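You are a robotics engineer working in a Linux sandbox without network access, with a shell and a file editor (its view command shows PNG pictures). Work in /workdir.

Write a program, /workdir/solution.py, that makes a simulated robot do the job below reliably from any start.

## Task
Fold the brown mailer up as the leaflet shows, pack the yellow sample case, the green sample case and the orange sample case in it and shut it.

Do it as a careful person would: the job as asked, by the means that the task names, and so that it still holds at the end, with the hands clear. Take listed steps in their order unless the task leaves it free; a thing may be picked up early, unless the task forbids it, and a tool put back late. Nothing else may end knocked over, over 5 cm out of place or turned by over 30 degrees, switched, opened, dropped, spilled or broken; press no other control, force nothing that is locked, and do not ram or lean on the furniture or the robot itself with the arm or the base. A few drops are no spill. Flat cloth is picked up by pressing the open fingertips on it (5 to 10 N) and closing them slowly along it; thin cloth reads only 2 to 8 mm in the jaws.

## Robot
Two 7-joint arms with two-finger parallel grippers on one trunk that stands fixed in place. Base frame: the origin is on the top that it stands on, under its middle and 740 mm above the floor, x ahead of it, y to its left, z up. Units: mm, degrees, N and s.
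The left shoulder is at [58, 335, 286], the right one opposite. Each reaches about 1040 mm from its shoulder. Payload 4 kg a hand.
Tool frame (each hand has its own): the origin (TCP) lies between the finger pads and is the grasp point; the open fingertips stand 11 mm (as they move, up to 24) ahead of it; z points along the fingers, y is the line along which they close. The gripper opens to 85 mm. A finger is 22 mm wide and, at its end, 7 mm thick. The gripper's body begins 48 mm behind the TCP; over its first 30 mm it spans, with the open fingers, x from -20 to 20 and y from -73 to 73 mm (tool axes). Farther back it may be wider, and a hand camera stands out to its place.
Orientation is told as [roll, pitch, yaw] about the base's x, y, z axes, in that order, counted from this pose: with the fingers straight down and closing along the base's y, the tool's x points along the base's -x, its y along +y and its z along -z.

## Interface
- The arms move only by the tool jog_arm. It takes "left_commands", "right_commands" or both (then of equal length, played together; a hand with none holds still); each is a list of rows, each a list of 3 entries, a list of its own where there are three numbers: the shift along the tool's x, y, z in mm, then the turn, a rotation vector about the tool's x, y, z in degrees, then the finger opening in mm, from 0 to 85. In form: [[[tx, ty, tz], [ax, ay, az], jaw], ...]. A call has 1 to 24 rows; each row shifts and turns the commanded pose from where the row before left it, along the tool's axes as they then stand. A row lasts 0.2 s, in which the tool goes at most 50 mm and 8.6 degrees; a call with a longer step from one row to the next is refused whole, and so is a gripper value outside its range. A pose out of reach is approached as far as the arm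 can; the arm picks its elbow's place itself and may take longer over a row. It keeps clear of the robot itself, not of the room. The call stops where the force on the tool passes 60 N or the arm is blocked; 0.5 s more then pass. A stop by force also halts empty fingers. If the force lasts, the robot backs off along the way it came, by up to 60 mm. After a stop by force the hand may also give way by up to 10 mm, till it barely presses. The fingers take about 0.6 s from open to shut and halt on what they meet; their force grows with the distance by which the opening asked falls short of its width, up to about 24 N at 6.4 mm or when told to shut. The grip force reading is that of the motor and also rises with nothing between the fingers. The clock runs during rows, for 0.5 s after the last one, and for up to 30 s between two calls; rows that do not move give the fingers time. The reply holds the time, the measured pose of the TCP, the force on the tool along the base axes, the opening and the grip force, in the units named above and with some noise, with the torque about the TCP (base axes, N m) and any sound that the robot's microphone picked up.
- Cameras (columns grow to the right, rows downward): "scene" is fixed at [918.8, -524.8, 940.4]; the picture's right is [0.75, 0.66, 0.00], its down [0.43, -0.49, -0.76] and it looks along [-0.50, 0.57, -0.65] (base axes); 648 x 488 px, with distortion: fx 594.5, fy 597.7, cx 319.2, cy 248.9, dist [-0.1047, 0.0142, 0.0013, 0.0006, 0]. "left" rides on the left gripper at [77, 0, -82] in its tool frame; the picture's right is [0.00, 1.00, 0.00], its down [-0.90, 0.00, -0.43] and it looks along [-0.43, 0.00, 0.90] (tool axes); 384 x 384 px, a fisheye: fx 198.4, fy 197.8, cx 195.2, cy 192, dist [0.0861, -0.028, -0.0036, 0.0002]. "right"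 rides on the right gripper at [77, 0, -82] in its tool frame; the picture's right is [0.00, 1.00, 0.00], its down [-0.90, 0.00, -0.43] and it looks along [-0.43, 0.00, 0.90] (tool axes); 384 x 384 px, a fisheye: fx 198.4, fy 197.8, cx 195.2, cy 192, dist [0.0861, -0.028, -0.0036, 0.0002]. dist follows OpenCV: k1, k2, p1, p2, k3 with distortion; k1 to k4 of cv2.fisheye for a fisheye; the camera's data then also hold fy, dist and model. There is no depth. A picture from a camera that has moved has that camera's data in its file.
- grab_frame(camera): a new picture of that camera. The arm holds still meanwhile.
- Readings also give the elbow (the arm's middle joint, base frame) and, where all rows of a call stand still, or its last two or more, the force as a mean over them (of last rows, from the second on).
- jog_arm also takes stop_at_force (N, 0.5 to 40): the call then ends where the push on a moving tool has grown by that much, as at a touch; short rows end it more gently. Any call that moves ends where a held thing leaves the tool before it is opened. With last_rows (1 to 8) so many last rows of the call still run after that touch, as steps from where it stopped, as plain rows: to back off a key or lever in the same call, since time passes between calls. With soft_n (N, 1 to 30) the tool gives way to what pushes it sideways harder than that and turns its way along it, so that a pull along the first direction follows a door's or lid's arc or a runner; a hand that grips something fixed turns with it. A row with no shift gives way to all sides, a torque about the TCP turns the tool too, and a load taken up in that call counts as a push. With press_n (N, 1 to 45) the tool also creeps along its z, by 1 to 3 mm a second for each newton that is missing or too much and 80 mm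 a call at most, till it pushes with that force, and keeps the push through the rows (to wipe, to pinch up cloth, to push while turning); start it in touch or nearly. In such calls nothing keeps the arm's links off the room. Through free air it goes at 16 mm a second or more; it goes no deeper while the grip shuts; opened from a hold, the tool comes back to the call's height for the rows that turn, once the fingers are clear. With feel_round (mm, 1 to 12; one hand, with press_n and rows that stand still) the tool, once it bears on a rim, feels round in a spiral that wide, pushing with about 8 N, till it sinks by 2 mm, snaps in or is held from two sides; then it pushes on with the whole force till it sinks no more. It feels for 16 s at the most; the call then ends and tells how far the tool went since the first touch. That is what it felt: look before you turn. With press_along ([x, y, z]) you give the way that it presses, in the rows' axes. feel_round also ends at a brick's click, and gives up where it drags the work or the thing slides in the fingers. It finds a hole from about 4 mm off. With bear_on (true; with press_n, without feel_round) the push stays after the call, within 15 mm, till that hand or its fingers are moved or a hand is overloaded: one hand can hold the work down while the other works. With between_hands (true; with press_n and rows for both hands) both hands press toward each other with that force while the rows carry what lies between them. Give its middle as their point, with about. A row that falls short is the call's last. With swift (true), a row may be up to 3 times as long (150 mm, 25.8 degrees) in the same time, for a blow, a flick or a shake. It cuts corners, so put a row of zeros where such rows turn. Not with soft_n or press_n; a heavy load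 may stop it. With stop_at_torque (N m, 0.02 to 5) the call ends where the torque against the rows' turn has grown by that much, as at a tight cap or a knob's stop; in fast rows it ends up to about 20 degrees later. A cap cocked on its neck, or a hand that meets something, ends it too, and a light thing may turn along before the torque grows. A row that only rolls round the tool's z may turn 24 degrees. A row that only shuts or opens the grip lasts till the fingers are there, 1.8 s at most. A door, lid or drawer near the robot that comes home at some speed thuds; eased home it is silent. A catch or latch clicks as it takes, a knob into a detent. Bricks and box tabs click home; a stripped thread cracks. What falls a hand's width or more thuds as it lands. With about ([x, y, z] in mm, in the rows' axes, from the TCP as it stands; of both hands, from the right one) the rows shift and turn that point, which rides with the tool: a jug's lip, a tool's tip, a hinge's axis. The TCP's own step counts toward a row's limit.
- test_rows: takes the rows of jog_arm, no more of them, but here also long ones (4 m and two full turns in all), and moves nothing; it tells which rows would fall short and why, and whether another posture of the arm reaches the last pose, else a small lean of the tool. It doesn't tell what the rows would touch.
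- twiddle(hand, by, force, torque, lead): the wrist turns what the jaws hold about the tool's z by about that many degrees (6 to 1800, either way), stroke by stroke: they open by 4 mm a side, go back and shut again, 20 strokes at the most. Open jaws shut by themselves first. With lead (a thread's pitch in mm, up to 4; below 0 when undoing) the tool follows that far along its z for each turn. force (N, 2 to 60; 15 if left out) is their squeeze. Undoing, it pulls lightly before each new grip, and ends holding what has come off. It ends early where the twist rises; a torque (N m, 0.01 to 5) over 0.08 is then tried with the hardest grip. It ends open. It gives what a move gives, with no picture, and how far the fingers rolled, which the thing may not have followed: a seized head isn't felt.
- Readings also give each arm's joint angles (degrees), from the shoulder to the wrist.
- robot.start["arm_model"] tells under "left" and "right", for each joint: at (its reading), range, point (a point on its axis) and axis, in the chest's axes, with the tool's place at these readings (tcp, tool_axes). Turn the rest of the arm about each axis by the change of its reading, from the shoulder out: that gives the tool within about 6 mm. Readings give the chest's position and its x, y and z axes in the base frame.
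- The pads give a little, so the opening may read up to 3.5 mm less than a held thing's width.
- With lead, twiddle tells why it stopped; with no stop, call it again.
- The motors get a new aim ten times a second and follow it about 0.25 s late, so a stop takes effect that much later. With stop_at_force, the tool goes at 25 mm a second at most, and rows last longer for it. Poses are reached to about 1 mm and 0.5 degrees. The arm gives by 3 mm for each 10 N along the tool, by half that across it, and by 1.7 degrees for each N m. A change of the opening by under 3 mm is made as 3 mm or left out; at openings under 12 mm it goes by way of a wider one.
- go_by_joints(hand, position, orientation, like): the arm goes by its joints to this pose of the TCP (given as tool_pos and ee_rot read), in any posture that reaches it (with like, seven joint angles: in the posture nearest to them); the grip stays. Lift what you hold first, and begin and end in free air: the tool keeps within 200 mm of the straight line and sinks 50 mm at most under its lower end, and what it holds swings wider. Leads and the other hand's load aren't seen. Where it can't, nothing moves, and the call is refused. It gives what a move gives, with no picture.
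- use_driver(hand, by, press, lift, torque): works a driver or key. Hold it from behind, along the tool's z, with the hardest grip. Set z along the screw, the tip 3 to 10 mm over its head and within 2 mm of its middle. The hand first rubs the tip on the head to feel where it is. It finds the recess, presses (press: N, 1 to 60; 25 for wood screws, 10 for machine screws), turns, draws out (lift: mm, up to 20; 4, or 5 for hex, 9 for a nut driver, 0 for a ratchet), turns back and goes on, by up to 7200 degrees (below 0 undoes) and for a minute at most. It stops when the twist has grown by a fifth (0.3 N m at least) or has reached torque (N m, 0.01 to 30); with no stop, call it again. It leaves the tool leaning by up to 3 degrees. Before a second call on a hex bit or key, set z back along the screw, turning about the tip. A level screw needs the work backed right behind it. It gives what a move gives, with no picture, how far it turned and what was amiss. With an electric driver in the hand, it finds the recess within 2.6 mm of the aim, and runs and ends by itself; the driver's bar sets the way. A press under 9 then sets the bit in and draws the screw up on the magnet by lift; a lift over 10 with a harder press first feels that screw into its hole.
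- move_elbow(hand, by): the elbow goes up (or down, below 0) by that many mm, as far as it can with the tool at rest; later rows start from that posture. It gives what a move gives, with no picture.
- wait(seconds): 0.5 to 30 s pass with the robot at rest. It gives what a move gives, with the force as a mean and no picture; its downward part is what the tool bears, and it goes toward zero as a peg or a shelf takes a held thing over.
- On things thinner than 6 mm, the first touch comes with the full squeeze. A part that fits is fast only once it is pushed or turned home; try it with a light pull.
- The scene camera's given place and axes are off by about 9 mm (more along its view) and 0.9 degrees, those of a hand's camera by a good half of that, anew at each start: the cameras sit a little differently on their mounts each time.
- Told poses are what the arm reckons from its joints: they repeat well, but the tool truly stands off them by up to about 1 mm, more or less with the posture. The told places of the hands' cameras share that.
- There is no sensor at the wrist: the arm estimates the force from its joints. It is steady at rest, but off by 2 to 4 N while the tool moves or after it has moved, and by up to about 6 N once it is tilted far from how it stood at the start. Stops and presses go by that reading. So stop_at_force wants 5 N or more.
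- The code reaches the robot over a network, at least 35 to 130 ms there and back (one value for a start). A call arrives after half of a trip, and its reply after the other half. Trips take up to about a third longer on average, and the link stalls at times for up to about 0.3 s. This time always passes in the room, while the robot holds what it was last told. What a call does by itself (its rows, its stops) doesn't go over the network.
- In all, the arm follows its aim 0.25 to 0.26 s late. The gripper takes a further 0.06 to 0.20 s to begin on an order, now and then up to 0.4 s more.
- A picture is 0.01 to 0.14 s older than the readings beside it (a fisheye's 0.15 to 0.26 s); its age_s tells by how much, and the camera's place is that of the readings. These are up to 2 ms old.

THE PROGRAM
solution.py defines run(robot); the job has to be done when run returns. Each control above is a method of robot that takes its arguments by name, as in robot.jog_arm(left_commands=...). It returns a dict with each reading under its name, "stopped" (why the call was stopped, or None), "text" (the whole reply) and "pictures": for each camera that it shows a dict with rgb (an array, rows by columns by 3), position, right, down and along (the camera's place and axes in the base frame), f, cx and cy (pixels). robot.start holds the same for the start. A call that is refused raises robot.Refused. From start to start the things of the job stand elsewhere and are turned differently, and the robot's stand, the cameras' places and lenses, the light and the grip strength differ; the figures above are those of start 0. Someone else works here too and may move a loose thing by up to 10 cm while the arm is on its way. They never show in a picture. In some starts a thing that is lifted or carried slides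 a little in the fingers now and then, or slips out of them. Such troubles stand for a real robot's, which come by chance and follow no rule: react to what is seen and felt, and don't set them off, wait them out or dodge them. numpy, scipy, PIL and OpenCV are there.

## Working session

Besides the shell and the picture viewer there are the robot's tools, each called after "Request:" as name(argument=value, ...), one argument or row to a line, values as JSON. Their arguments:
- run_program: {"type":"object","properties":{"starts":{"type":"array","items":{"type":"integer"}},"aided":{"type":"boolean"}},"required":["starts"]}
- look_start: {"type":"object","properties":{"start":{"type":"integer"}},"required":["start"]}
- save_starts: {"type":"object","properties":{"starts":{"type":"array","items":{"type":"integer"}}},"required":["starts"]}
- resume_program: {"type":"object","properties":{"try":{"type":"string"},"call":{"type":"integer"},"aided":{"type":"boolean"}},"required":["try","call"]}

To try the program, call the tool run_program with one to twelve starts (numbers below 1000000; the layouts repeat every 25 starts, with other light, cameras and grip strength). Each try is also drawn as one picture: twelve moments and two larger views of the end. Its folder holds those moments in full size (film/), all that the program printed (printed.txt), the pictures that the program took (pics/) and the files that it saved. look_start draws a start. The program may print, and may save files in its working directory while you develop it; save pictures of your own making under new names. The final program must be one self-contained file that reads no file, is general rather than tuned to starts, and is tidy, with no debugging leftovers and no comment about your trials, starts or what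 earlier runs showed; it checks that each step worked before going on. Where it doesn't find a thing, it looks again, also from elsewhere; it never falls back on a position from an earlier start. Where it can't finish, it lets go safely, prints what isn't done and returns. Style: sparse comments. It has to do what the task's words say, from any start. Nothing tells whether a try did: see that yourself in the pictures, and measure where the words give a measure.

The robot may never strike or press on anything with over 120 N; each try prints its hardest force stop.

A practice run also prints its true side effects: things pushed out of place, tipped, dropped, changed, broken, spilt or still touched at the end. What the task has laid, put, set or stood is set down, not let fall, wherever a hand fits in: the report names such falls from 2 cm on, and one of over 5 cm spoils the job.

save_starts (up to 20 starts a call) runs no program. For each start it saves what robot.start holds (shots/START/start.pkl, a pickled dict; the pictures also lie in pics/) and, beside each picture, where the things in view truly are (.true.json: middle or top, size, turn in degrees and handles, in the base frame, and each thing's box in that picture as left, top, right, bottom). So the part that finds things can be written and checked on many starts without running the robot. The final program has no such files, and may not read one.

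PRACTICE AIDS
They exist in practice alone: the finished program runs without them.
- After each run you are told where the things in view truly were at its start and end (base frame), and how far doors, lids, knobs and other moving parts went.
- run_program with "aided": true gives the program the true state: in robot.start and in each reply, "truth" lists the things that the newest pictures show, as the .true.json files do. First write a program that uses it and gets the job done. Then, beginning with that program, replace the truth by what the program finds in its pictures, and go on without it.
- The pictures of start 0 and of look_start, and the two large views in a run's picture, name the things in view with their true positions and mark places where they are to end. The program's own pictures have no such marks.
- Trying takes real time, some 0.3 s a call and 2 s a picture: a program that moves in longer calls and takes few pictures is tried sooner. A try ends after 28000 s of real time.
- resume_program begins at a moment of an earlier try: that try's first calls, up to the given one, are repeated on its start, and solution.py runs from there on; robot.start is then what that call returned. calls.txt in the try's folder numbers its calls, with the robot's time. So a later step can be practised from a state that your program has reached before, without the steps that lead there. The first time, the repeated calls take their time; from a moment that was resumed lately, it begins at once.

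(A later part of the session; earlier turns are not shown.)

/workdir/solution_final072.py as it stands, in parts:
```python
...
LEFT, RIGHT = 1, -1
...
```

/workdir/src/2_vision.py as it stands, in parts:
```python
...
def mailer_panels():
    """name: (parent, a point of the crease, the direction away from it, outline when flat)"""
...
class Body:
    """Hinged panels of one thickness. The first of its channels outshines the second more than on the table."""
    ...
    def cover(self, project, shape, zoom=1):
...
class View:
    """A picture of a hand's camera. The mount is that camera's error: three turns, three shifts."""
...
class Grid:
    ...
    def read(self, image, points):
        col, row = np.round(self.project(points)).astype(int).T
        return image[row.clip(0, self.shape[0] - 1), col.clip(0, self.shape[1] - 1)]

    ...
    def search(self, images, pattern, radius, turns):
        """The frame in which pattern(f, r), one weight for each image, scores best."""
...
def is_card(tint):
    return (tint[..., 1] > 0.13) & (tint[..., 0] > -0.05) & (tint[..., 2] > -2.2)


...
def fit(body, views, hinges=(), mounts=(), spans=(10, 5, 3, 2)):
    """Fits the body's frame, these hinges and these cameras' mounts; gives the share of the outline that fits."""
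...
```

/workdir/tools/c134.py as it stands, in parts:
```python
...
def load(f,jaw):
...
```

```bash
cd /workdir && grep -n -m3 'w+=' runs/074_start111/log.txt | cut -c1-200; sed -n '/== 5/,/== 8/p' runs/074_start111/log.txt | cut -c1-170
```

```text
115:112 269s l(306 210 57) F(-8 29 3) g0  | 340 81 0 t3 B=108 F=92 be+=37 i+=4 o+=-13 t+=5 w+=-3
116:113 274s l(293 164 61) F(2 2 2) g0  | 326 82 2 t3 B=77 F=91 be+=148 o+=-2 o-=2 w+=105
117:114 276s l(293 164 61) F(2 2 2) g0  | 326 82 2 t3 B=77 F=91 be+=148 o+=-2 o-=2 w+=105
== 5 fold the back wall from call 81
82 184s l(278 300 303) F(2 -1 -1) g0  | 327 92 1 t0 
83 186s l(348 310 304) F(1 0 0) g0  | 327 92 1 t0 
84 187s r(278 -117 303) F(2 -1 2) g0  | 327 92 1 t0 
85 189s r(347 -129 304) F(-0 1 1) g0  | 327 92 1 t0 
86 193s r(411 -94 134) F(-1 -1 1) g70  | 327 92 1 t0 B=38 F=82
87 195s r(331 -94 29) F(0 -2 1) g70  | 327 92 1 t0 B=38 F=82
88 197s r(331 -95 22) F(1 -2 16) g71  | 327 92 1 t0 B=38 F=82
89 202s l(128 -21 110) F(2 -1 1) g0  | 327 92 1 t0 B=38 F=82
90 203s l(128 -21 83) F(1 -0 -1) g0  | 327 92 1 t0 B=38 F=82
91 209s l(360 8 119) F(1 -2 2) g0  | 327 92 1 t0 B=132 F=82 L=5 w-=2
92 210s l(368 18 111) F(0 -2 3) g0  | 327 92 1 t0 B=136 F=82 L=8 w-=2
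93 212s l(310 20 63) F(0 -1 8) g0  | 327 92 1 t0 B=138 F=82 L=2 be-=-4 w-=2
  call 94 stopped in row 24 (right hand): the held thing left the tool; the commanded pose is now the measured one 
94 218s l(318 20 49) F(-2 -1 7) g0  | 327 92 1 t0 B=155 F=70 be+=-54 be-=-54
95 224s l(320 20 44) F(-4 0 14) g0  | 328 92 1 t0 B=160 F=61 L=-5 be+=-72 be-=-72
96 225s l(320 20 44) F(-4 0 14) g0  | 328 92 1 t0 B=160 F=61 L=-5 be+=-72 be-=-72
97 228s l(348 21 120) F(1 -1 1) g0  | 328 93 0 t0 B=130 F=65 L=2 be-=-39
98 232s l(228 -18 147) F(4 -0 0) g0  | 328 93 0 t0 B=97 F=65 L=2 be-=-39
99 236s l(348 244 291) F(1 -1 2) g0  | 328 93 0 t0 B=97 F=65 L=2 be-=-39
100 238s r(330 -94 118) F(-2 -1 2) g69  | 328 93 0 t0 B=97 F=65 L=2 be-=-39
101 242s l(277 301 250) F(2 -2 0) g0 r(280 -116 256) F(0 0 2) g0  | 328 93 0 t0 L=2 be+=-39 be-=-39
  fit v20 q=0.86 err 1.3 -0.5 0.1 t0 F=66/65 B=97/97 L=2/2
5 fold the back wall: None 242s cpu 2 | 328 93 0 t0 L=2 be+=-39 be-=-39
== 6 fold the left ears from call 103
104 245s l(277 301 300) F(2 -0 -1) g0  | 328 93 0 t0 L=2 be+=-39 be-=-39
105 247s l(348 310 304) F(-0 -2 3) g0  | 328 93 0 t0 L=2 be+=-39 be-=-39
106 248s r(280 -116 307) F(1 -1 2) g0  | 328 93 0 t0 L=2 be+=-39 be-=-39
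107 250s r(346 -130 303) F(0 0 2) g0  | 328 93 0 t0 L=2 be+=-39 be-=-39
108 255s r(398 47 57) F(1 1 1) g44  | 328 93 0 t0 B=97 F=65 L=2 be-=-39
109 257s r(398 46 60) F(-1 -0 4) g3  | 327 88 4 t0 B=96 F=76 be-=-39
110 258s r(384 46 62) F(-0 0 4) g3  | 329 93 0 t0 B=94 F=90 be-=-39
111 263s l(224 235 47) F(2 0 0) g0  | 329 93 0 t0 B=93 F=90 be+=-39
112 269s l(306 210 57) F(-8 29 3) g0  | 340 81 0 t3 B=108 F=92 be+=37 i+=4 o+=-13 t+=5 w+=-3
113 274s l(293 164 61) F(2 2 2) g0  | 326 82 2 t3 B=77 F=91 be+=148 o+=-2 o-=2 w+=105
114 276s l(293 164 61) F(2 2 2) g0  | 326 82 2 t3 B=77 F=91 be+=148 o+=-2 o-=2 w+=105
115 282s l(312 242 107) F(1 -0 1) g0  | 329 85 0 t3 B=82 F=90 be+=86 o+=-2 o-=2 w+=60
116 285s l(410 215 64) F(1 -1 2) g0  | 329 85 0 t3 B=82 F=90 be+=86 o+=-2 o-=2
117 290s l(358 172 63) F(0 3 1) g0  | 329 85 0 t3 B=82 F=90 be+=86 fe+=139 o+=-2 o-=2 w+=60
118 296s l(361 167 63) F(-0 -0 2) g0  | 329 85 0 t3 B=82 F=90 be+=86 fe+=149 o+=-2 o-=2 w+=60
119 300s l(356 232 114) F(2 -1 1) g0  | 329 85 0 t3 B=82 F=90 be+=86 fe+=86 o+=-2 o-=2 w+=60
120 302s l(278 301 252) F(2 -1 -0) g0  | 329 85 0 t3 B=82 F=90 be+=86 be-=-34 fe+=86 o-=2 w+=60
  fit v22 q=0.60 err 0.2 0.3 -0.2 t3 F=90/90 B=83/82 L=1/-1 be+=92/86 fe+=92/86
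122 306s l(309 301 272) F(2 -1 -0) g0  | 329 85 0 t3 B=82 F=90 be+=86 be-=-34 fe+=86 o-=2
  fit v23 q=0.63 err 0.3 -0.7 -0.1 t3 F=90/90 B=84/82 L=-2/-1 be+=92/86 fe+=92/86
6 fold the left ears: None 306s cpu 3 | 329 85 0 t3 B=82 F=90 be+=86 be-=-34 fe+=86 o-=2
== 7 fold the right ears from call 123
124 308s l(308 301 303) F(1 -2 -1) g0  | 329 85 0 t3 B=82 F=90 be+=86 be-=-34 fe+=86 o-=2
125 311s l(348 310 304) F(1 -2 1) g0  | 329 85 0 t3 B=82 F=90 be+=86 be-=-34 fe+=86 o-=2
126 312s r(390 37 60) F(2 -2 0) g3  | 329 75 1 t3 B=82 F=84 be+=86 be-=-34 fe+=86 o-=2
127 313s r(390 38 60) F(0 0 1) g36  | 329 75 1 t0 B=82 F=82 be+=86 be-=-34 fe+=86
128 314s r(406 38 150) F(0 -0 1) g36  | 329 75 1 t0 B=82 F=82 be-=-34 fe+=86 w+=60
129 319s l(279 293 252) F(2 1 -1) g0 r(279 -124 253) F(1 -1 2) g0  | 329 75 1 t0 be+=86 be-=-34 w+=60
  fit v24 q=0.80 err 0.8 0.0 -0.0 t0 F=83/82 B=84/82 L=-3/-1
132 326s l(397 122 57) F(1 1 2) g44  | 329 75 1 t0 B=82 F=82 be+=86 fe+=86 w+=60
133 327s l(398 123 58) F(2 -0 1) g3  | 328 79 -3 t0 B=83 F=76 be+=86 fe+=86 w+=60
134 329s l(383 124 61) F(3 0 1) g3  | 330 75 1 t0 B=83 F=89 be+=86 fe+=86 w+=60
135 330s l(381 137 61) F(0 1 -0) g3  | 326 89 0 t1 B=83 F=89 be+=86 fe+=86 w+=60
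136 332s r(276 -118 253) F(2 0 2) g0  | 327 89 0 t1 B=83 F=89 be+=86 fe+=86 w+=60
  fit v26 q=0.81 err -0.2 0.5 0.1 t1 F=89/89 B=86/83 L=-6/-1
138 339s r(221 -53 47) F(0 -2 -1) g0  | 327 89 0 t1 B=83 F=89 be+=86 be-=-34 fe+=86 w+=60
139 344s r(306 -18 56) F(-1 -2 2) g0  | 326 90 0 t1 B=84 F=89 be+=86 be-=101 fe+=86
140 350s r(289 19 61) F(3 -2 -0) g0  | 326 90 -1 t1 B=72 F=89 be+=86 be-=158 fe+=86
141 352s r(289 19 61) F(3 -2 -0) g0  | 326 90 -1 t1 B=72 F=89 be+=86 be-=158 fe+=86
142 357s r(310 -60 108) F(1 0 2) g0  | 326 90 0 t0 B=73 F=89 be+=86 be-=92 fe+=86
143 360s r(408 -32 63) F(0 -1 2) g0  | 327 89 0 t1 B=73 F=89 be+=86 be-=92 fe+=86
144 366s r(355 11 63) F(-1 -2 2) g0  | 327 90 0 t1 B=75 F=89 be+=86 be-=92 fe+=86 fe-=149
145 371s r(359 15 63) F(-0 -1 1) g0  | 327 89 0 t1 B=75 F=89 be+=86 be-=92 fe+=86 fe-=159
146 375s r(354 -50 113) F(1 0 2) g0  | 327 89 0 t1 B=75 F=89 be+=86 be-=92 fe+=86 fe-=92
147 378s r(277 -119 252) F(1 -1 2) g0  | 327 89 0 t1 B=75 F=89 be+=86 be-=92 fe+=86 fe-=92 w+=60
  fit v27 q=0.85 err 1.6 -0.2 -0.4 t1 F=90/89 B=77/75 L=-4/-1 be-=92/92 fe-=92/92
7 fold the right ears: None 378s cpu 4 | 327 89 0 t1 B=75 F=89 be+=86 be-=92 fe+=86 fe-=92 w+=60
== 8 square the back wall from call 148
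```

```bash
cd /workdir && cat > /tmp/st2.py <<'E'
import glob,re
for d in sorted(glob.glob('/workdir/runs/0[5-7]*')):
    try: t=open(d+'/log.txt').read()
    except: continue
    if '| 3' not in t and '| 2' not in t and '| 4' not in t: continue
    m=re.search(r'== 5 .*?(?=== 6|\Z)',t,re.S); m6=re.search(r'== 6 .*?(?=== 7|\Z)',t,re.S)
    if not m or not m6 or int(d.split('/')[-1][:3])<55: continue
    a=m.group(0); B=[int(x) for x in re.findall(r' B=(\d+) ',a)]
    f=re.findall(r'fit v\d+ q=\S+ err (\S+) (\S+) \S+ t\d+ F=\S+ B=(\d+)/(\d+)',a)
    f4=re.findall(r'fit v\d+ q=\S+ err (\S+) (\S+)',t[:m.start()])[-1]
    L=[l for l in m6.group(0).split('\n') if re.match(r'\d+ \d+s l',l) and 'be+' in l and ' B=' in l]
    s=' '.join('['+re.search(r'F\((.*?)\)',l)[1]+' B'+re.search(r'B=(\d+)',l)[1]+' be'+re.search(r'be\+=(-?\d+)',l)[1]+']' for l in L[:3])
    print(d.split('/')[-1][:12],'e',f4[0],'max',max(B),'B',f[-1][2:] if f else '','held' if 'held thing' in a else '    ',s)
E
python3 /tmp/st2.py | tail -50
```

```text
055_start52 e -0.5 max 160 B ('94', '93') held [-5 1 0 B89 be-33] [-5 4 1 B83 be98] [-4 1 -3 B78 be162]
055_start54 e 2.3 max 160 B ('94', '93') held [-1 0 0 B88 be-34] [-3 2 -0 B84 be102] [-2 -1 -0 B78 be169]
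055_start57 e 0.2 max 160 B ('94', '93')      [-0 1 -1 B88 be-33] [-1 1 -2 B84 be98] [2 1 -0 B76 be164]
055_start59 e 1.1 max 160 B ('94', '93') held [1 1 -2 B88 be-32] [1 1 -3 B82 be98] [1 2 -2 B76 be167]
055_start60 e 1.9 max 160 B ('95', '94') held [2 3 1 B89 be-34] [0 3 -2 B83 be97] [2 2 1 B77 be163]
055_start61 e 2.2 max 160 B ('95', '94') held [-1 0 -3 B89 be-34] [0 -2 -1 B83 be99] [1 0 -1 B78 be166]
055_start66 e 2.6 max 161 B ('94', '94') held [-2 2 1 B89 be-35] [-2 2 0 B84 be102] [1 0 0 B78 be167]
055_start68 e 0.6 max 160 B ('94', '93') held [0 1 2 B88 be-32] [2 0 -1 B83 be97] [-0 -2 3 B77 be164]
055_start72 e 0.0 max 160 B ('94', '93') held [0 -0 0 B88 be-32] [1 3 -2 B82 be102] [3 1 -1 B75 be164]
055_start73 e 1.6 max 160 B ('94', '93') held [0 2 4 B90 be-33] [1 2 2 B82 be99] [3 -0 2 B77 be166]
057_start75 e 0.4 max 160 B ('94', '93')      [-1 -1 1 B89 be-33] [-0 1 1 B83 be100] [0 0 2 B76 be163]
057_start80 e 2.4 max 160 B ('95', '94') held [1 -0 -0 B89 be-34] [-0 1 -0 B84 be103] [0 -0 2 B78 be166]
057_start83 e 0.2 max 160 B ('94', '93') held [-1 2 0 B89 be-33] [-1 2 -1 B82 be100] [0 1 -1 B76 be163]
057_start87 e 0.6 max 160 B ('94', '93')      [-1 3 -4 B87 be-32] [1 4 -4 B83 be101] [1 1 -2 B77 be163]
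057_start89 e 1.4 max 160 B ('94', '94') held [0 1 -2 B88 be-34] [0 2 1 B83 be102] [1 0 -1 B78 be166]
057_start91 e 0.3 max 160 B ('94', '93') held [-1 0 -2 B88 be-33] [-1 3 -2 B82 be99] [-1 2 -1 B76 be163]
057_start94 e 1.2 max 160 B ('94', '93') held [-0 -0 0 B89 be-33] [-1 3 -2 B84 be98] [3 2 0 B78 be165]
057_start97 e 1.7 max 160 B ('94', '93')      [1 0 1 B88 be-33] [-1 2 -0 B83 be101] [-1 1 -1 B76 be166]
057_start99 e 1.5 max 160 B ('94', '93') held [-2 0 -1 B89 be-34] [1 1 -1 B83 be100] [1 -0 -1 B77 be165]
059_start66 e 2.4 max 159 B ('93', '92') held [-1 2 2 B88 be-31] [-1 1 1 B83 be99] [-0 1 -0 B77 be166]
059_start75 e 0.3 max 158 B ('93', '92')      [0 -1 1 B87 be-29] [0 2 -1 B80 be101] [2 1 1 B75 be162]
059_start91 e 0.8 max 158 B ('93', '92') held [0 -1 -4 B87 be-29] [-1 2 -3 B81 be100] [1 0 1 B76 be164]
061_start102 e 0.8 max 158 B ('93', '92') held [-3 -2 -2 B87 be-30] [-1 0 -1 B81 be97] [1 0 -1 B76 be162]
063_start102 e 0.8 max 158 B ('93', '92') held [-2 -2 -2 B88 be-30] [-2 0 -2 B81 be98] [1 0 -1 B75 be162]
063_start113 e 0.8 max 158 B ('93', '92')      [0 0 0 B86 be-29] [0 1 -0 B80 be99] [1 1 1 B75 be161]
064_start102 e 1.4 max 158 B ('93', '92') held [-0 0 -2 B92 be-29] [-4 -2 0 B82 be-29] [-2 -0 0 B80 be98]
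064_start112 e 0.8 max 157 B ('93', '92') held [-2 -0 -0 B92 be-28] [-2 1 2 B85 be-28] [-1 1 0 B82 be104]
073_start134 e 0.4 max 158 B ('93', '92') held [0 -0 1 B92 be-29] [-2 -2 1 B82 be-29] [-0 1 2 B81 be100]
073_start138 e 1.5 max 158 B ('93', '92') held [1 -1 -1 B92 be-30] [1 -2 -3 B84 be-30] [1 0 -1 B82 be99]
073_start56 e 0.5 max 158 B ('93', '92') held [-0 0 0 B92 be-29] [1 2 0 B82 be-28] [0 3 0 B81 be101]
073_start57 e 0.5 max 159 B ('94', '92') held [0 1 -2 B92 be-31] [1 2 -1 B83 be-31] [1 4 -1 B81 be100]
073_start72 e 0.5 max 158 B ('94', '92') held [1 1 -1 B92 be-29] [2 1 -0 B84 be-29] [1 2 -1 B82 be101]
073_start94 e 0.9 max 158 B ('93', '92') held [0 0 -0 B92 be-30] [-0 -2 2 B84 be-30] [-1 3 0 B81 be98]
074_start108 e -0.2 max 158 B ('93', '92') held [1 -1 -2 B92 be-29] [1 -1 -0 B83 be-29] [3 1 -1 B80 be98]
074_start111 e 1.9 max 160 B ('97', '97') held [2 0 0 B93 be-39] [-8 29 3 B108 be37] [2 2 2 B77 be148]
074_start113 e 1.0 max 158 B ('93', '92')      [1 0 -2 B92 be-30] [1 -0 1 B85 be-30] [1 2 -1 B84 be100]
074_start133 e 0.7 max 158 B ('93', '92') held [0 0 0 B92 be-30] [-0 0 1 B86 be-29] [0 1 0 B82 be100]
074_start7 e 1.1 max 158 B ('92', '92') held [1 -1 -3 B92 be-29] [0 3 -2 B88 be-29] [2 2 -0 B82 be99]
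```

```bash
cd /workdir && for r in 074_start133 074_start113 073_start57; do sed -n '/== 5/,/== 6/p' runs/$r/log.txt | cut -c1-150 | tail -14; echo; done; grep -n -E '^ *(9[0-9]|10[0-9]|11[0-9]|12[0-9]|13[0-9]|14[0-9]) ' runs/074_start111/calls.txt | sed -n '25,45p' | cut -c1-200
```

```text
78 180s l(368 18 111) F(-2 -1 2) g0  | 327 92 1 t0 B=135 F=82 L=8 w-=2
79 182s l(310 20 63) F(-1 0 5) g0  | 327 92 1 t0 B=138 F=82 L=2 be-=-4 w-=2
80 187s l(318 20 48) F(-7 4 20) g0  | 328 92 1 t0 B=155 F=74 L=-2 be+=-49 be-=-49
81 189s l(319 20 46) F(-4 2 14) g0  | 328 92 1 t0 B=158 F=66 L=-4 be+=-62 be-=-62
82 193s l(348 21 122) F(-2 0 0) g0  | 328 92 1 t0 B=129 F=65 L=2 be-=-30
83 196s l(228 -19 149) F(-1 2 0) g0  | 328 92 1 t0 B=92 F=65 L=2 be-=-30
84 200s l(345 244 294) F(-0 0 0) g0  | 328 92 1 t0 B=92 F=65 L=2 be-=-30
  call 85 stopped in row 1 (right hand): the held thing left the tool; the commanded pose is now the measured one 
85 201s r(330 -95 39) F(2 1 0) g70  | 328 92 1 t0 B=92 F=65 L=2 be-=-30
86 202s r(331 -95 115) F(1 2 -1) g70  | 328 92 1 t0 B=92 F=65 L=2 be-=-30
87 207s l(273 300 252) F(1 0 2) g0 r(282 -117 253) F(3 -2 -0) g0  | 328 92 1 t0 L=2 be+=-30 be-=-30
  fit v16 q=0.88 err 0.4 0.0 -0.2 t0 F=66/65 B=93/92 L=1/2
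5 fold the back wall: None 207s cpu 1 | 328 92 1 t0 L=2 be+=-30 be-=-30
== 6 fold the left ears from call 89

145 288s l(128 -24 81) F(-0 -1 1) g0  | 327 92 1 t0 B=37 F=81
146 293s l(361 10 119) F(-1 -2 2) g0  | 327 92 1 t0 B=132 F=81 L=5 w-=2
147 294s l(368 19 111) F(-3 -3 1) g0  | 327 92 1 t0 B=136 F=81 L=8 w-=2
148 296s l(311 20 63) F(-2 -2 7) g0  | 327 92 1 t0 B=138 F=81 L=2 be-=-4 w-=2
149 302s l(319 20 48) F(-7 1 19) g0  | 327 92 1 t0 B=155 F=72 L=-2 be+=-51 be-=-51
150 303s l(320 20 46) F(-4 -0 13) g0  | 327 92 1 t0 B=158 F=65 L=-4 be+=-64 be-=-64
151 307s l(348 22 121) F(-1 -1 1) g0  | 327 92 1 t0 B=129 F=65 L=2 be-=-30
152 310s l(229 -19 149) F(1 0 0) g0  | 327 92 1 t0 B=92 F=65 L=2 be-=-30
153 314s l(345 244 293) F(-0 -1 0) g0  | 327 92 1 t0 B=92 F=65 L=2 be-=-30
154 316s r(333 -95 115) F(-1 2 -1) g70  | 327 92 1 t0 B=92 F=65 L=2 be-=-30
155 320s l(273 300 252) F(1 1 0) g0 r(283 -117 253) F(0 1 -1) g0  | 327 92 1 t0 L=2 be+=-30 be-=-30
  fit v29 q=0.93 err 1.6 -0.3 0.3 t0 F=66/65 B=93/92 L=0/2
5 fold the back wall: None 320s cpu 2 | 327 92 1 t0 L=2 be+=-30 be-=-30
== 6 fold the left ears from call 157

78 173s l(366 19 111) F(-2 -1 1) g0  | 327 94 0 t0 B=135 F=82 L=8 w-=2
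79 175s l(309 22 64) F(-1 -2 4) g0  | 327 94 0 t0 B=138 F=82 L=2 be-=-4 w-=2
80 181s l(318 22 48) F(-4 2 19) g0  | 328 94 0 t0 B=155 F=72 L=-3 be+=-52 be-=-52
81 182s l(319 22 45) F(-2 0 12) g0  | 328 94 0 t0 B=159 F=64 L=-4 be+=-65 be-=-65
82 186s l(346 22 121) F(0 -0 -0) g0  | 328 94 0 t0 B=129 F=65 L=2 be-=-31
83 189s l(226 -16 149) F(0 -1 -2) g0  | 328 94 0 t0 B=92 F=65 L=2 be-=-31
84 193s l(347 244 293) F(1 1 -1) g0  | 328 94 0 t0 B=92 F=65 L=2 be-=-31
  call 85 stopped in row 2 (right hand): the held thing left the tool; the commanded pose is now the measured one 
85 194s r(328 -93 56) F(-0 -1 3) g70  | 328 94 0 t0 B=92 F=65 L=2 be-=-31
86 196s r(328 -94 116) F(-2 -1 3) g70  | 328 94 0 t0 B=92 F=65 L=2 be-=-31
87 200s l(277 302 252) F(2 -0 -1) g0 r(278 -114 253) F(1 -1 2) g0  | 328 94 0 t0 L=2 be+=-31 be-=-31
  fit v16 q=0.95 err -0.2 -1.1 -0.0 t0 F=65/65 B=94/92 L=0/2
5 fold the back wall: None 200s cpu 1 | 328 94 0 t0 L=2 be+=-31 be-=-31
== 6 fold the left ears from call 89

114:114 276.3 s jog_arm
115:115 281.5 s jog_arm
116:116 285.0 s jog_arm
117:117 290.5 s jog_arm
118:118 295.7 s jog_arm
119:119 299.8 s jog_arm
120:120 302.2 s jog_arm
121:121 302.4 s grab_frame
122:122 306.1 s jog_arm
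123:123 306.2 s grab_frame
124:124 308.4 s jog_arm
125:125 310.6 s go_by_joints
126:126 311.5 s jog_arm
127:127 312.7 s jog_arm
128:128 313.9 s jog_arm
129:129 318.7 s jog_arm
130:130 318.8 s grab_frame
131:131 319.2 s grab_frame
132:132 325.9 s jog_arm
133:133 327.3 s jog_arm
134:134 328.9 s jog_arm
```

```bash
cd /workdir && for r in 074_start133 073_start134; do sed -n '/== 6/,/== 7/p' runs/$r/log.txt | cut -c1-150; echo; done; diff <(grep -A8 'def fold_ears' src_bak059/4_job.py) <(grep -A8 'def fold_ears' src/4_job.py); diff <(grep -A6 'def on_back_ear' src_bak059/3_folds.py) <(grep -A6 'def on_back_ear' src/3_folds.py); ls tools
```

```text
== 6 fold the left ears from call 89
90 209s l(273 300 303) F(0 0 0) g0  | 328 92 1 t0 B=92 L=2 be+=-30 be-=-30
91 211s l(346 310 304) F(-1 1 1) g0  | 328 92 1 t0 L=2 be+=-30 be-=-30
92 212s r(282 -117 303) F(2 -0 0) g0  | 328 92 1 t0 L=2 be+=-30 be-=-30
93 214s r(348 -130 304) F(1 -1 -0) g0  | 328 92 1 t0 L=2 be+=-30 be-=-30
94 219s r(397 47 57) F(-0 1 2) g44  | 328 92 1 t0 B=92 F=65 L=2 be-=-30
95 220s r(398 46 60) F(0 1 3) g3  | 327 87 5 t0 B=90 F=77 be-=-29
96 223s r(384 46 62) F(1 1 6) g3  | 329 93 1 t0 B=88 F=90 be-=-29
97 228s l(220 233 48) F(-0 0 1) g0  | 329 92 1 t0 B=86 F=90 be+=-29
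98 233s l(305 199 56) F(0 1 0) g0  | 329 91 1 t0 B=82 F=90 be+=100
99 239s l(290 162 61) F(-0 2 0) g0  | 327 91 1 t0 B=75 F=90 be+=162
100 241s l(290 162 61) F(-0 2 0) g0  | 327 91 1 t0 B=75 F=90 be+=163
101 246s l(310 242 108) F(-0 0 0) g0  | 328 92 1 t0 B=77 F=90 be+=95
102 249s l(407 215 63) F(-2 0 -0) g0  | 328 92 1 t0 B=78 F=90 be+=95 be-=-25
103 254s l(355 171 63) F(-1 2 0) g0  | 329 92 1 t0 B=79 F=90 be+=95 fe+=148
104 260s l(359 167 63) F(-2 2 0) g0  | 329 92 0 t0 B=80 F=90 be+=95 fe+=158
105 264s l(353 232 113) F(-1 1 -1) g0  | 328 92 1 t0 B=80 F=90 be+=95 fe+=91
106 266s l(275 300 252) F(1 1 -0) g0  | 328 92 1 t0 B=80 F=90 be+=95 be-=-25 fe+=91
  fit v18 q=0.86 err -1.3 0.5 -0.8 t0 F=89/90 B=83/80 L=-3/1 be+=92/95 fe+=92/91
6 fold the left ears: None 266s cpu 2 | 328 92 1 t0 B=80 F=90 be+=95 be-=-25 fe+=91
== 7 fold the right ears from call 107

== 6 fold the left ears from call 155
156 304s l(285 302 302) F(0 -0 1) g0  | 330 92 -2 t0 B=92 L=2 be+=-29 be-=-29
157 306s l(353 310 305) F(-2 -0 -1) g0  | 330 92 -2 t0 L=2 be+=-29 be-=-29
158 307s r(275 -115 304) F(-0 -1 1) g0  | 330 92 -2 t0 L=2 be+=-29 be-=-29
159 309s r(348 -130 303) F(1 2 -0) g0  | 330 92 -2 t0 L=2 be+=-29 be-=-29
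160 314s r(398 43 57) F(-0 -1 0) g44  | 330 92 -2 t0 B=92 F=65 L=2 be-=-29
161 316s r(398 42 59) F(-0 -1 0) g3  | 329 86 2 t0 B=90 F=76 be-=-29
162 317s r(384 43 61) F(-1 -1 1) g3  | 330 91 -2 t0 B=87 F=89 be-=-29
163 322s l(230 237 47) F(-2 -2 1) g0  | 330 91 -2 t0 B=82 F=90 be+=-29
164 327s l(312 199 56) F(-0 1 2) g0  | 329 91 -1 t0 B=81 F=89 be+=100
165 333s l(296 163 60) F(1 3 1) g0  | 329 90 -1 t0 B=76 F=90 be+=160
166 335s l(296 163 60) F(1 3 1) g0  | 329 90 -1 t0 B=76 F=90 be+=160
167 340s l(319 241 108) F(-1 1 0) g0  | 330 91 -2 t0 B=77 F=90 be+=94
168 344s l(416 211 63) F(-1 -0 2) g0  | 330 91 -2 t0 B=77 F=90 be+=94 be-=-26
169 349s l(361 169 63) F(-1 2 0) g0  | 330 90 -2 t0 B=77 F=90 be+=94 fe+=149
170 354s l(366 165 63) F(-2 1 0) g0  | 330 91 -2 t0 B=77 F=90 be+=94 fe+=160
171 358s l(362 230 114) F(-1 -1 -0) g0  | 330 91 -2 t0 B=77 F=90 be+=94 fe+=93
172 360s l(287 301 252) F(0 -2 -0) g0  | 330 91 -2 t0 B=77 F=90 be+=94 be-=-26 fe+=92
  fit v35 q=0.93 err -1.4 -0.2 0.0 t0 F=90/90 B=80/77 L=-2/0 be+=92/94 fe+=92/92
6 fold the left ears: None 360s cpu 1 | 330 91 -2 t0 B=77 F=90 be+=94 be-=-26 fe+=92
== 7 fold the right ears from call 173

bandstats.py
build.py
c134.py
cam.py
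casebench.py
casemargin.py
casescore.py
casetest.py
cs2.py
cs3.py
cs4.py
dev.py
devhook.py
dry.py
edge.py
edge112.py
edgebench.py
edgecheck.py
edges.json
edgeset.py
edgetry.py
ends.py
geo.py
last.sh
layouts.py
lg
lib0.py
lib1.py
lib2.py
mapview.py
margin.py
masks.py
mk.sh
mont.py
off.py
old_solution.py
plan.py
room.py
roomscan.py
sheet.py
sub.py
tints.py
wrongfit.py
x_aim.py
x_blank.py
x_dim.py
x_fine.py
x_gain.py
x_lock.py
x_near.py
x_retuck.py
```

```bash
cd /workdir && cat tools/wrongfit.py | head -40; sed -n '/== 10/,/== 11/p' runs/074_start113/log.txt | cut -c1-170 | head -48
```

```text
import sys,glob,pickle
exec(''.join(open(f).read() for f in sorted(glob.glob('/workdir/src/[0-9]_*.py'))))
S=pickle.load(open('/workdir/view/surveys.pkl','rb')); m=Body(mailer_panels(),3,[1,2]); out=[]
local = Grid(-320, 321, -320, 321, 5); inside = m.cover(local.project, local.shape)
weights = (2.0 * inside - cv2.dilate(inside, np.ones((11, 11), np.uint8))) / inside.sum()
sets=[[View(v['picture'],np.zeros(6),v['own'],v['other']) for v in o['views'][:2]] for o in list(S.values())[::2]]
for n in (100,109):
    sets.append([View(v['picture'],np.zeros(6),v['own'],v['other']) for v in pickle.load(open(f'/workdir/runs/068_start{n}/dev.pkl','rb'))['views'][:2]])
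for V in sets:
    card = TABLE.mosaic(V, lambda tint: is_card(tint) * 2 - 1, 3)
    pat=lambda f, r: [local.read(weights, np.dstack([f, r])).T]
    s0,_=TABLE.search([card],pat,320,range(-60,61,4))
    s,m.frame=TABLE.search([card],pat,320,range(64,300,4)); out.append((s0,s,fit(m,V)))
out=np.array(out); print('true score min',out[:,0].min().round(2),'wrong score max',out[:,1].max().round(2),'gap min',(out[:,0]-out[:,1]).min().round(2),'wrong fit',np.sort(out[:,2]).round(2)[-6:])
== 10 lock the left side wall from call 218
219 499s r(288 -122 302) F(-1 1 -0) g0  | 331 89 3 t0 B=88 F=90 be+=93 fe+=92 fe-=90 i-=99 t-=81
220 501s r(349 -130 304) F(-1 0 1) g0  | 331 89 3 t0 B=88 F=90 be+=93 fe+=92 fe-=90 i-=99 t-=81
221 502s l(382 139 60) F(1 0 0) g36  | 331 89 3 t0 B=88 F=90 be+=93 fe+=92 fe-=90 i-=99 t-=81
222 504s l(404 140 150) F(1 -0 0) g36  | 331 89 3 t0 B=88 F=90 be+=93 fe+=92 fe-=90 i-=99 t-=81
223 508s l(271 295 252) F(0 -0 1) g0 r(293 -121 252) F(-2 -0 0) g0  | 331 89 3 t0 be+=93 be-=90 i-=99 o-=90 t-=81
  fit v37 q=0.92 err 0.7 0.3 -0.4 t0 L=-1/0
226 514s r(388 46 59) F(-1 2 -0) g44  | 331 89 3 t0 B=88 F=90 be+=93 be-=90 fe+=92 fe-=90 i-=99 o-=90 t-=81
227 515s r(388 45 61) F(-1 2 0) g3  | 332 89 3 t0 B=88 F=90 be+=93 be-=90 fe+=92 fe-=90 i-=99 o-=90 t-=81
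228 516s r(388 45 61) F(-2 2 -0) g3  | 332 89 3 t0 B=88 F=90 be+=93 be-=90 fe+=92 fe-=90 i-=99 o-=90 t-=81
229 518s l(323 371 126) F(0 -0 0) g0 r(389 31 70) F(-1 2 1) g3  | 332 81 3 t0 B=88 F=90 be-=90 fe+=92 fe-=90 i-=99 o-=90 t-=81
230 520s l(325 318 57) F(2 1 1) g0  | 332 80 3 t0 B=88 F=90 be-=90 fe-=90 i-=99 o-=90 t-=81
231 521s r(391 44 71) F(-2 -5 21) g3  | 334 90 3 t1 B=88 F=90 be-=90 fe-=90 i-=99 o-=90 t-=81
232 526s l(329 221 130) F(2 1 -1) g0  | 334 90 3 t1 B=88 F=90 be+=93 be-=90 fe+=92 fe-=90 i-=99 o-=90 t-=81
233 531s l(332 174 33) F(-0 -1 1) g30  | 334 91 3 t1 B=88 F=90 be+=93 be-=90 fe+=92 fe-=90 i-=99 o-=90 t-=81
234 533s l(332 185 33) F(-2 -0 0) g3  | 334 91 3 t0 F=90 be+=91 be-=90 fe+=91 fe-=90 i-=99 o-=90 t-=81
235 536s l(332 185 108) F(0 -1 -1) g26  | 334 91 3 t0 F=90 be+=91 be-=90 fe+=91 fe-=90 i-=99 o-=90 t-=81
236 537s l(332 184 99) F(0 -0 1) g0  | 334 91 3 t0 F=90 be+=91 be-=90 fe+=91 fe-=90 i-=99 o-=90 t-=81
237 539s l(332 183 84) F(-0 -0 2) g0  | 334 91 3 t0 F=90 be+=91 be-=90 fe+=91 fe-=90 i-=99 o-=90 t-=81
238 540s l(332 183 134) F(-1 -1 0) g0  | 334 91 3 t0 B=88 F=90 be+=91 be-=90 fe+=91 fe-=90 i-=99 o-=90 t-=81
239 541s l(331 174 50) F(-1 0 1) g50  | 334 91 3 t0 B=88 F=90 be+=91 fe+=91 fe-=90 i-=99 o-=90 t-=81
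240 544s l(332 184 32) F(-0 2 1) g3  | 334 91 3 t0 F=90 be+=92 be-=90 fe+=92 fe-=90 i-=99 o-=90 t-=81
241 546s l(332 184 108) F(-1 -0 -1) g26  | 334 91 3 t0 F=90 be+=92 be-=90 fe+=92 fe-=90 i-=99 o-=90 t-=81
242 547s l(332 184 99) F(-1 -0 1) g0  | 334 91 3 t0 F=90 be+=92 be-=90 fe+=92 fe-=90 i-=99 o-=90 t-=81
243 549s l(332 184 84) F(-0 -0 2) g0  | 334 91 3 t0 F=90 be+=92 be-=90 fe+=92 fe-=90 i-=99 o-=90 t-=81
244 550s l(332 184 133) F(-1 -1 0) g0  | 334 91 3 t0 B=88 F=90 be+=92 be-=90 fe+=92 fe-=90 i-=99 o-=90 t-=81
245 552s l(332 175 49) F(-1 -1 1) g50  | 334 91 3 t0 B=88 F=90 be+=92 fe+=92 fe-=90 i-=99 o-=90 t-=81
246 555s l(332 184 32) F(0 1 0) g3  | 334 91 3 t0 F=90 be+=92 be-=90 fe+=92 fe-=90 i-=99 o-=90 t-=81
247 557s l(332 185 107) F(0 -1 0) g26  | 334 91 3 t0 F=90 be+=92 be-=90 fe+=92 fe-=90 i-=99 o-=90 t-=81
248 558s l(332 184 98) F(-0 -2 1) g0  | 334 91 3 t0 F=90 be+=92 be-=90 fe+=92 fe-=90 i-=99 o-=90 t-=81
249 560s l(332 184 83) F(-1 -1 2) g0  | 334 91 3 t0 F=90 be+=92 be-=90 fe+=92 fe-=90 i-=99 o-=90 t-=81
250 561s l(332 184 132) F(0 -1 0) g0  | 334 91 3 t0 B=88 F=90 be+=92 be-=90 fe+=92 fe-=90 i-=99 o-=90 t-=81
251 562s l(331 175 49) F(-1 -1 -0) g50  | 334 91 3 t0 B=88 F=90 be+=92 fe+=92 fe-=90 i-=99 o-=90 t-=81
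252 563s l(331 175 130) F(-0 -1 -1) g50  | 334 91 3 t0 F=90 be+=92 be-=90 fe+=92 fe-=90 i-=99 o-=90 t-=81
253 566s l(272 295 252) F(2 0 -0) g0  | 334 92 3 t0 B=88 F=90 be-=90 fe+=92 fe-=90 i-=99 o-=90 t-=81
  fit v39 q=0.83 err 0.7 -1.7 -0.2 t0 L=-1/0 o+=6/0 t+=257/0 i+=94/0
255 570s l(272 295 252) F(2 0 -0) g14  | 334 92 3 t0 B=88 F=90 be-=90 fe+=92 fe-=90 i-=99 o-=90 t-=81
256 571s l(272 300 303) F(-1 -0 -0) g14  | 334 92 3 t0 B=88 F=90 be+=92 be-=90 fe+=92 fe-=90 i-=99 o-=90 t-=81
257 573s r(388 44 61) F(-2 2 0) g17  | 334 91 3 t0 B=88 F=90 be+=92 be-=90 fe+=92 fe-=90 i-=99 o-=90 t-=81
258 576s r(388 36 304) F(0 0 -0) g17  | 334 91 3 t0 F=90 be+=92 be-=90 fe-=90 i-=99 o-=90 t-=81
259 576s l(272 300 303) F(-1 0 -0) g0  | 334 91 3 t0 F=90 be+=92 be-=90 fe-=90 i-=99 o-=90 t-=81
260 578s l(347 310 304) F(-0 -1 0) g0  | 334 91 3 t0 B=88 F=90 be-=90 fe-=90 i-=99 o-=90 t-=81
261 579s r(389 36 304) F(0 0 0) g0  | 334 91 3 t0 B=88 F=90 be-=90 fe-=90 i-=99 o-=90 t-=81
262 584s r(349 -130 304) F(-0 1 0) g0  | 334 91 3 t0 be-=90 fe+=92 fe-=90 i-=99 o-=90 t-=81
263 587s l(275 296 252) F(2 -1 -0) g0 r(295 -120 252) F(1 1 -1) g0  | 334 91 3 t0 be+=92 be-=90 i-=99 o-=90 t-=81
  fit v40 q=0.85 err 1.1 1.3 0.2 t0 L=-1/0
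266 592s r(392 49 58) F(-1 1 1) g44  | 334 91 3 t0 B=88 F=90 be+=92 be-=90 fe+=92 fe-=90 i-=99 o-=90 t-=81
267 594s r(392 49 61) F(-2 3 4) g3  | 335 93 3 t0 B=88 F=90 be-=90 fe+=92 fe-=90 i-=99 o-=90 t-=81
```

```bash
cd /workdir && cat > /tmp/hyp.py <<'E'
import sys,glob,pickle
exec(''.join(open(f).read() for f in sorted(glob.glob('/workdir/src/[0-9]_*.py'))))
def st(s,a): return dict(zip([(n,s) for n in ('outer','top','inner')],a))
H={'locked':(90,82,97),'curled':(16,50,60),'flat':(0,0,0)}
for run in ('074_start111','074_start113','074_start7','074_start108','073_start138','073_start57'):
    D=pickle.load(open(f'/workdir/runs/{run}/dev.pkl','rb'))
    for n,v in enumerate(D['views']):
        if not v['step'].startswith('lock'): continue
        s=LEFT if 'left' in v['step'] else RIGHT
        if v['hand']!=s: continue
        view=View(v['picture'],v['mount'],v['own'],v['other']); m=Body(mailer_panels(),3,[1,2]); out=[]
        for k,a in H.items():
            m.frame=v['guess'][0].copy(); m.angles={**v['guess'][1],**st(s,a)}
            q=fit(m,[view],['lid']); 
            card=(is_card(view.tint)*2-1)*view.clear
            out.append(f'{k} {q:.2f} {card[m.cover(view.project,card.shape)>0].sum()}')
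        print(run,n,s,[round(v['ang'].get((k,s),0)) for k in('outer','top','inner')],out)
E
python3 /tmp/hyp.py
```

```text
074_start111 29 -1 [8, 52, 60] ['locked 0.69 11077', 'curled 0.80 13308', 'flat 0.55 10584']
074_start111 31 -1 [14, 50, 60] ['locked 0.60 12348', 'curled 0.62 14352', 'flat 0.46 11681']
074_start111 33 -1 [14, 50, 60] ['locked 0.66 11680', 'curled 0.70 13460', 'flat 0.56 11051']
074_start111 34 -1 [14, 50, 60] ['locked 0.70 10969', 'curled 0.79 13141', 'flat 0.56 10539']
074_start111 35 -1 [7, 51, 60] ['locked 0.75 11278', 'curled 0.81 13483', 'flat 0.59 10898']
074_start111 37 -1 [13, 50, 60] ['locked 0.62 12715', 'curled 0.64 14738', 'flat 0.48 12055']
074_start111 39 -1 [13, 50, 60] ['locked 0.70 11823', 'curled 0.66 13573', 'flat 0.58 11187']
074_start111 40 -1 [8, 49, 58] ['locked 0.66 11284', 'curled 0.77 13423', 'flat 0.55 10872']
074_start113 36 -1 [90, 81, 99] ['locked 0.94 11004', 'curled 0.62 8758', 'flat 0.67 6174']
074_start113 37 1 [0, 1, 0] ['locked 0.78 10903', 'curled 0.69 12790', 'flat 0.87 15349']
074_start113 39 1 [0, 0, 0] ['locked 0.75 10637', 'curled 0.69 12555', 'flat 0.88 15118']
074_start113 40 1 [0, 0, 0] ['locked 0.77 11249', 'curled 0.74 13232', 'flat 0.85 15685']
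074_start113 42 1 [90, 82, 97] ['locked 0.88 10047', 'curled 0.55 8254', 'flat 0.61 5834']
074_start7 29 -1 [90, 81, 99] ['locked 0.95 10763', 'curled 0.60 8557', 'flat 0.65 6085']
074_start7 30 1 [0, 1, 0] ['locked 0.75 11210', 'curled 0.69 13081', 'flat 0.86 15696']
074_start7 32 1 [90, 85, 94] ['locked 0.87 10287', 'curled 0.52 8107', 'flat 0.59 5585']
074_start108 23 -1 [90, 81, 98] ['locked 0.97 10902', 'curled 0.60 8571', 'flat 0.66 5987']
074_start108 24 1 [0, 1, 0] ['locked 0.70 11357', 'curled 0.65 13358', 'flat 0.84 16162']
074_start108 26 1 [90, 85, 94] ['locked 0.80 10637', 'curled 0.49 8337', 'flat 0.52 5684']
073_start138 26 -1 [90, 83, 96] ['locked 0.60 8482', 'curled 0.52 6261', 'flat 0.54 3712']
073_start138 27 1 [0, 1, 0] ['locked 0.80 11600', 'curled 0.69 13471', 'flat 0.88 16417']
073_start138 29 1 [90, 84, 96] ['locked 0.85 10786', 'curled 0.51 8540', 'flat 0.55 5821']
073_start57 23 -1 [90, 82, 97] ['locked 0.83 9407', 'curled 0.55 7265', 'flat 0.58 4869']
073_start57 24 1 [0, 1, 0] ['locked 0.74 11223', 'curled 0.69 13063', 'flat 0.88 15582']
073_start57 26 1 [90, 87, 93] ['locked 0.89 10393', 'curled 0.54 8192', 'flat 0.58 5633']
```

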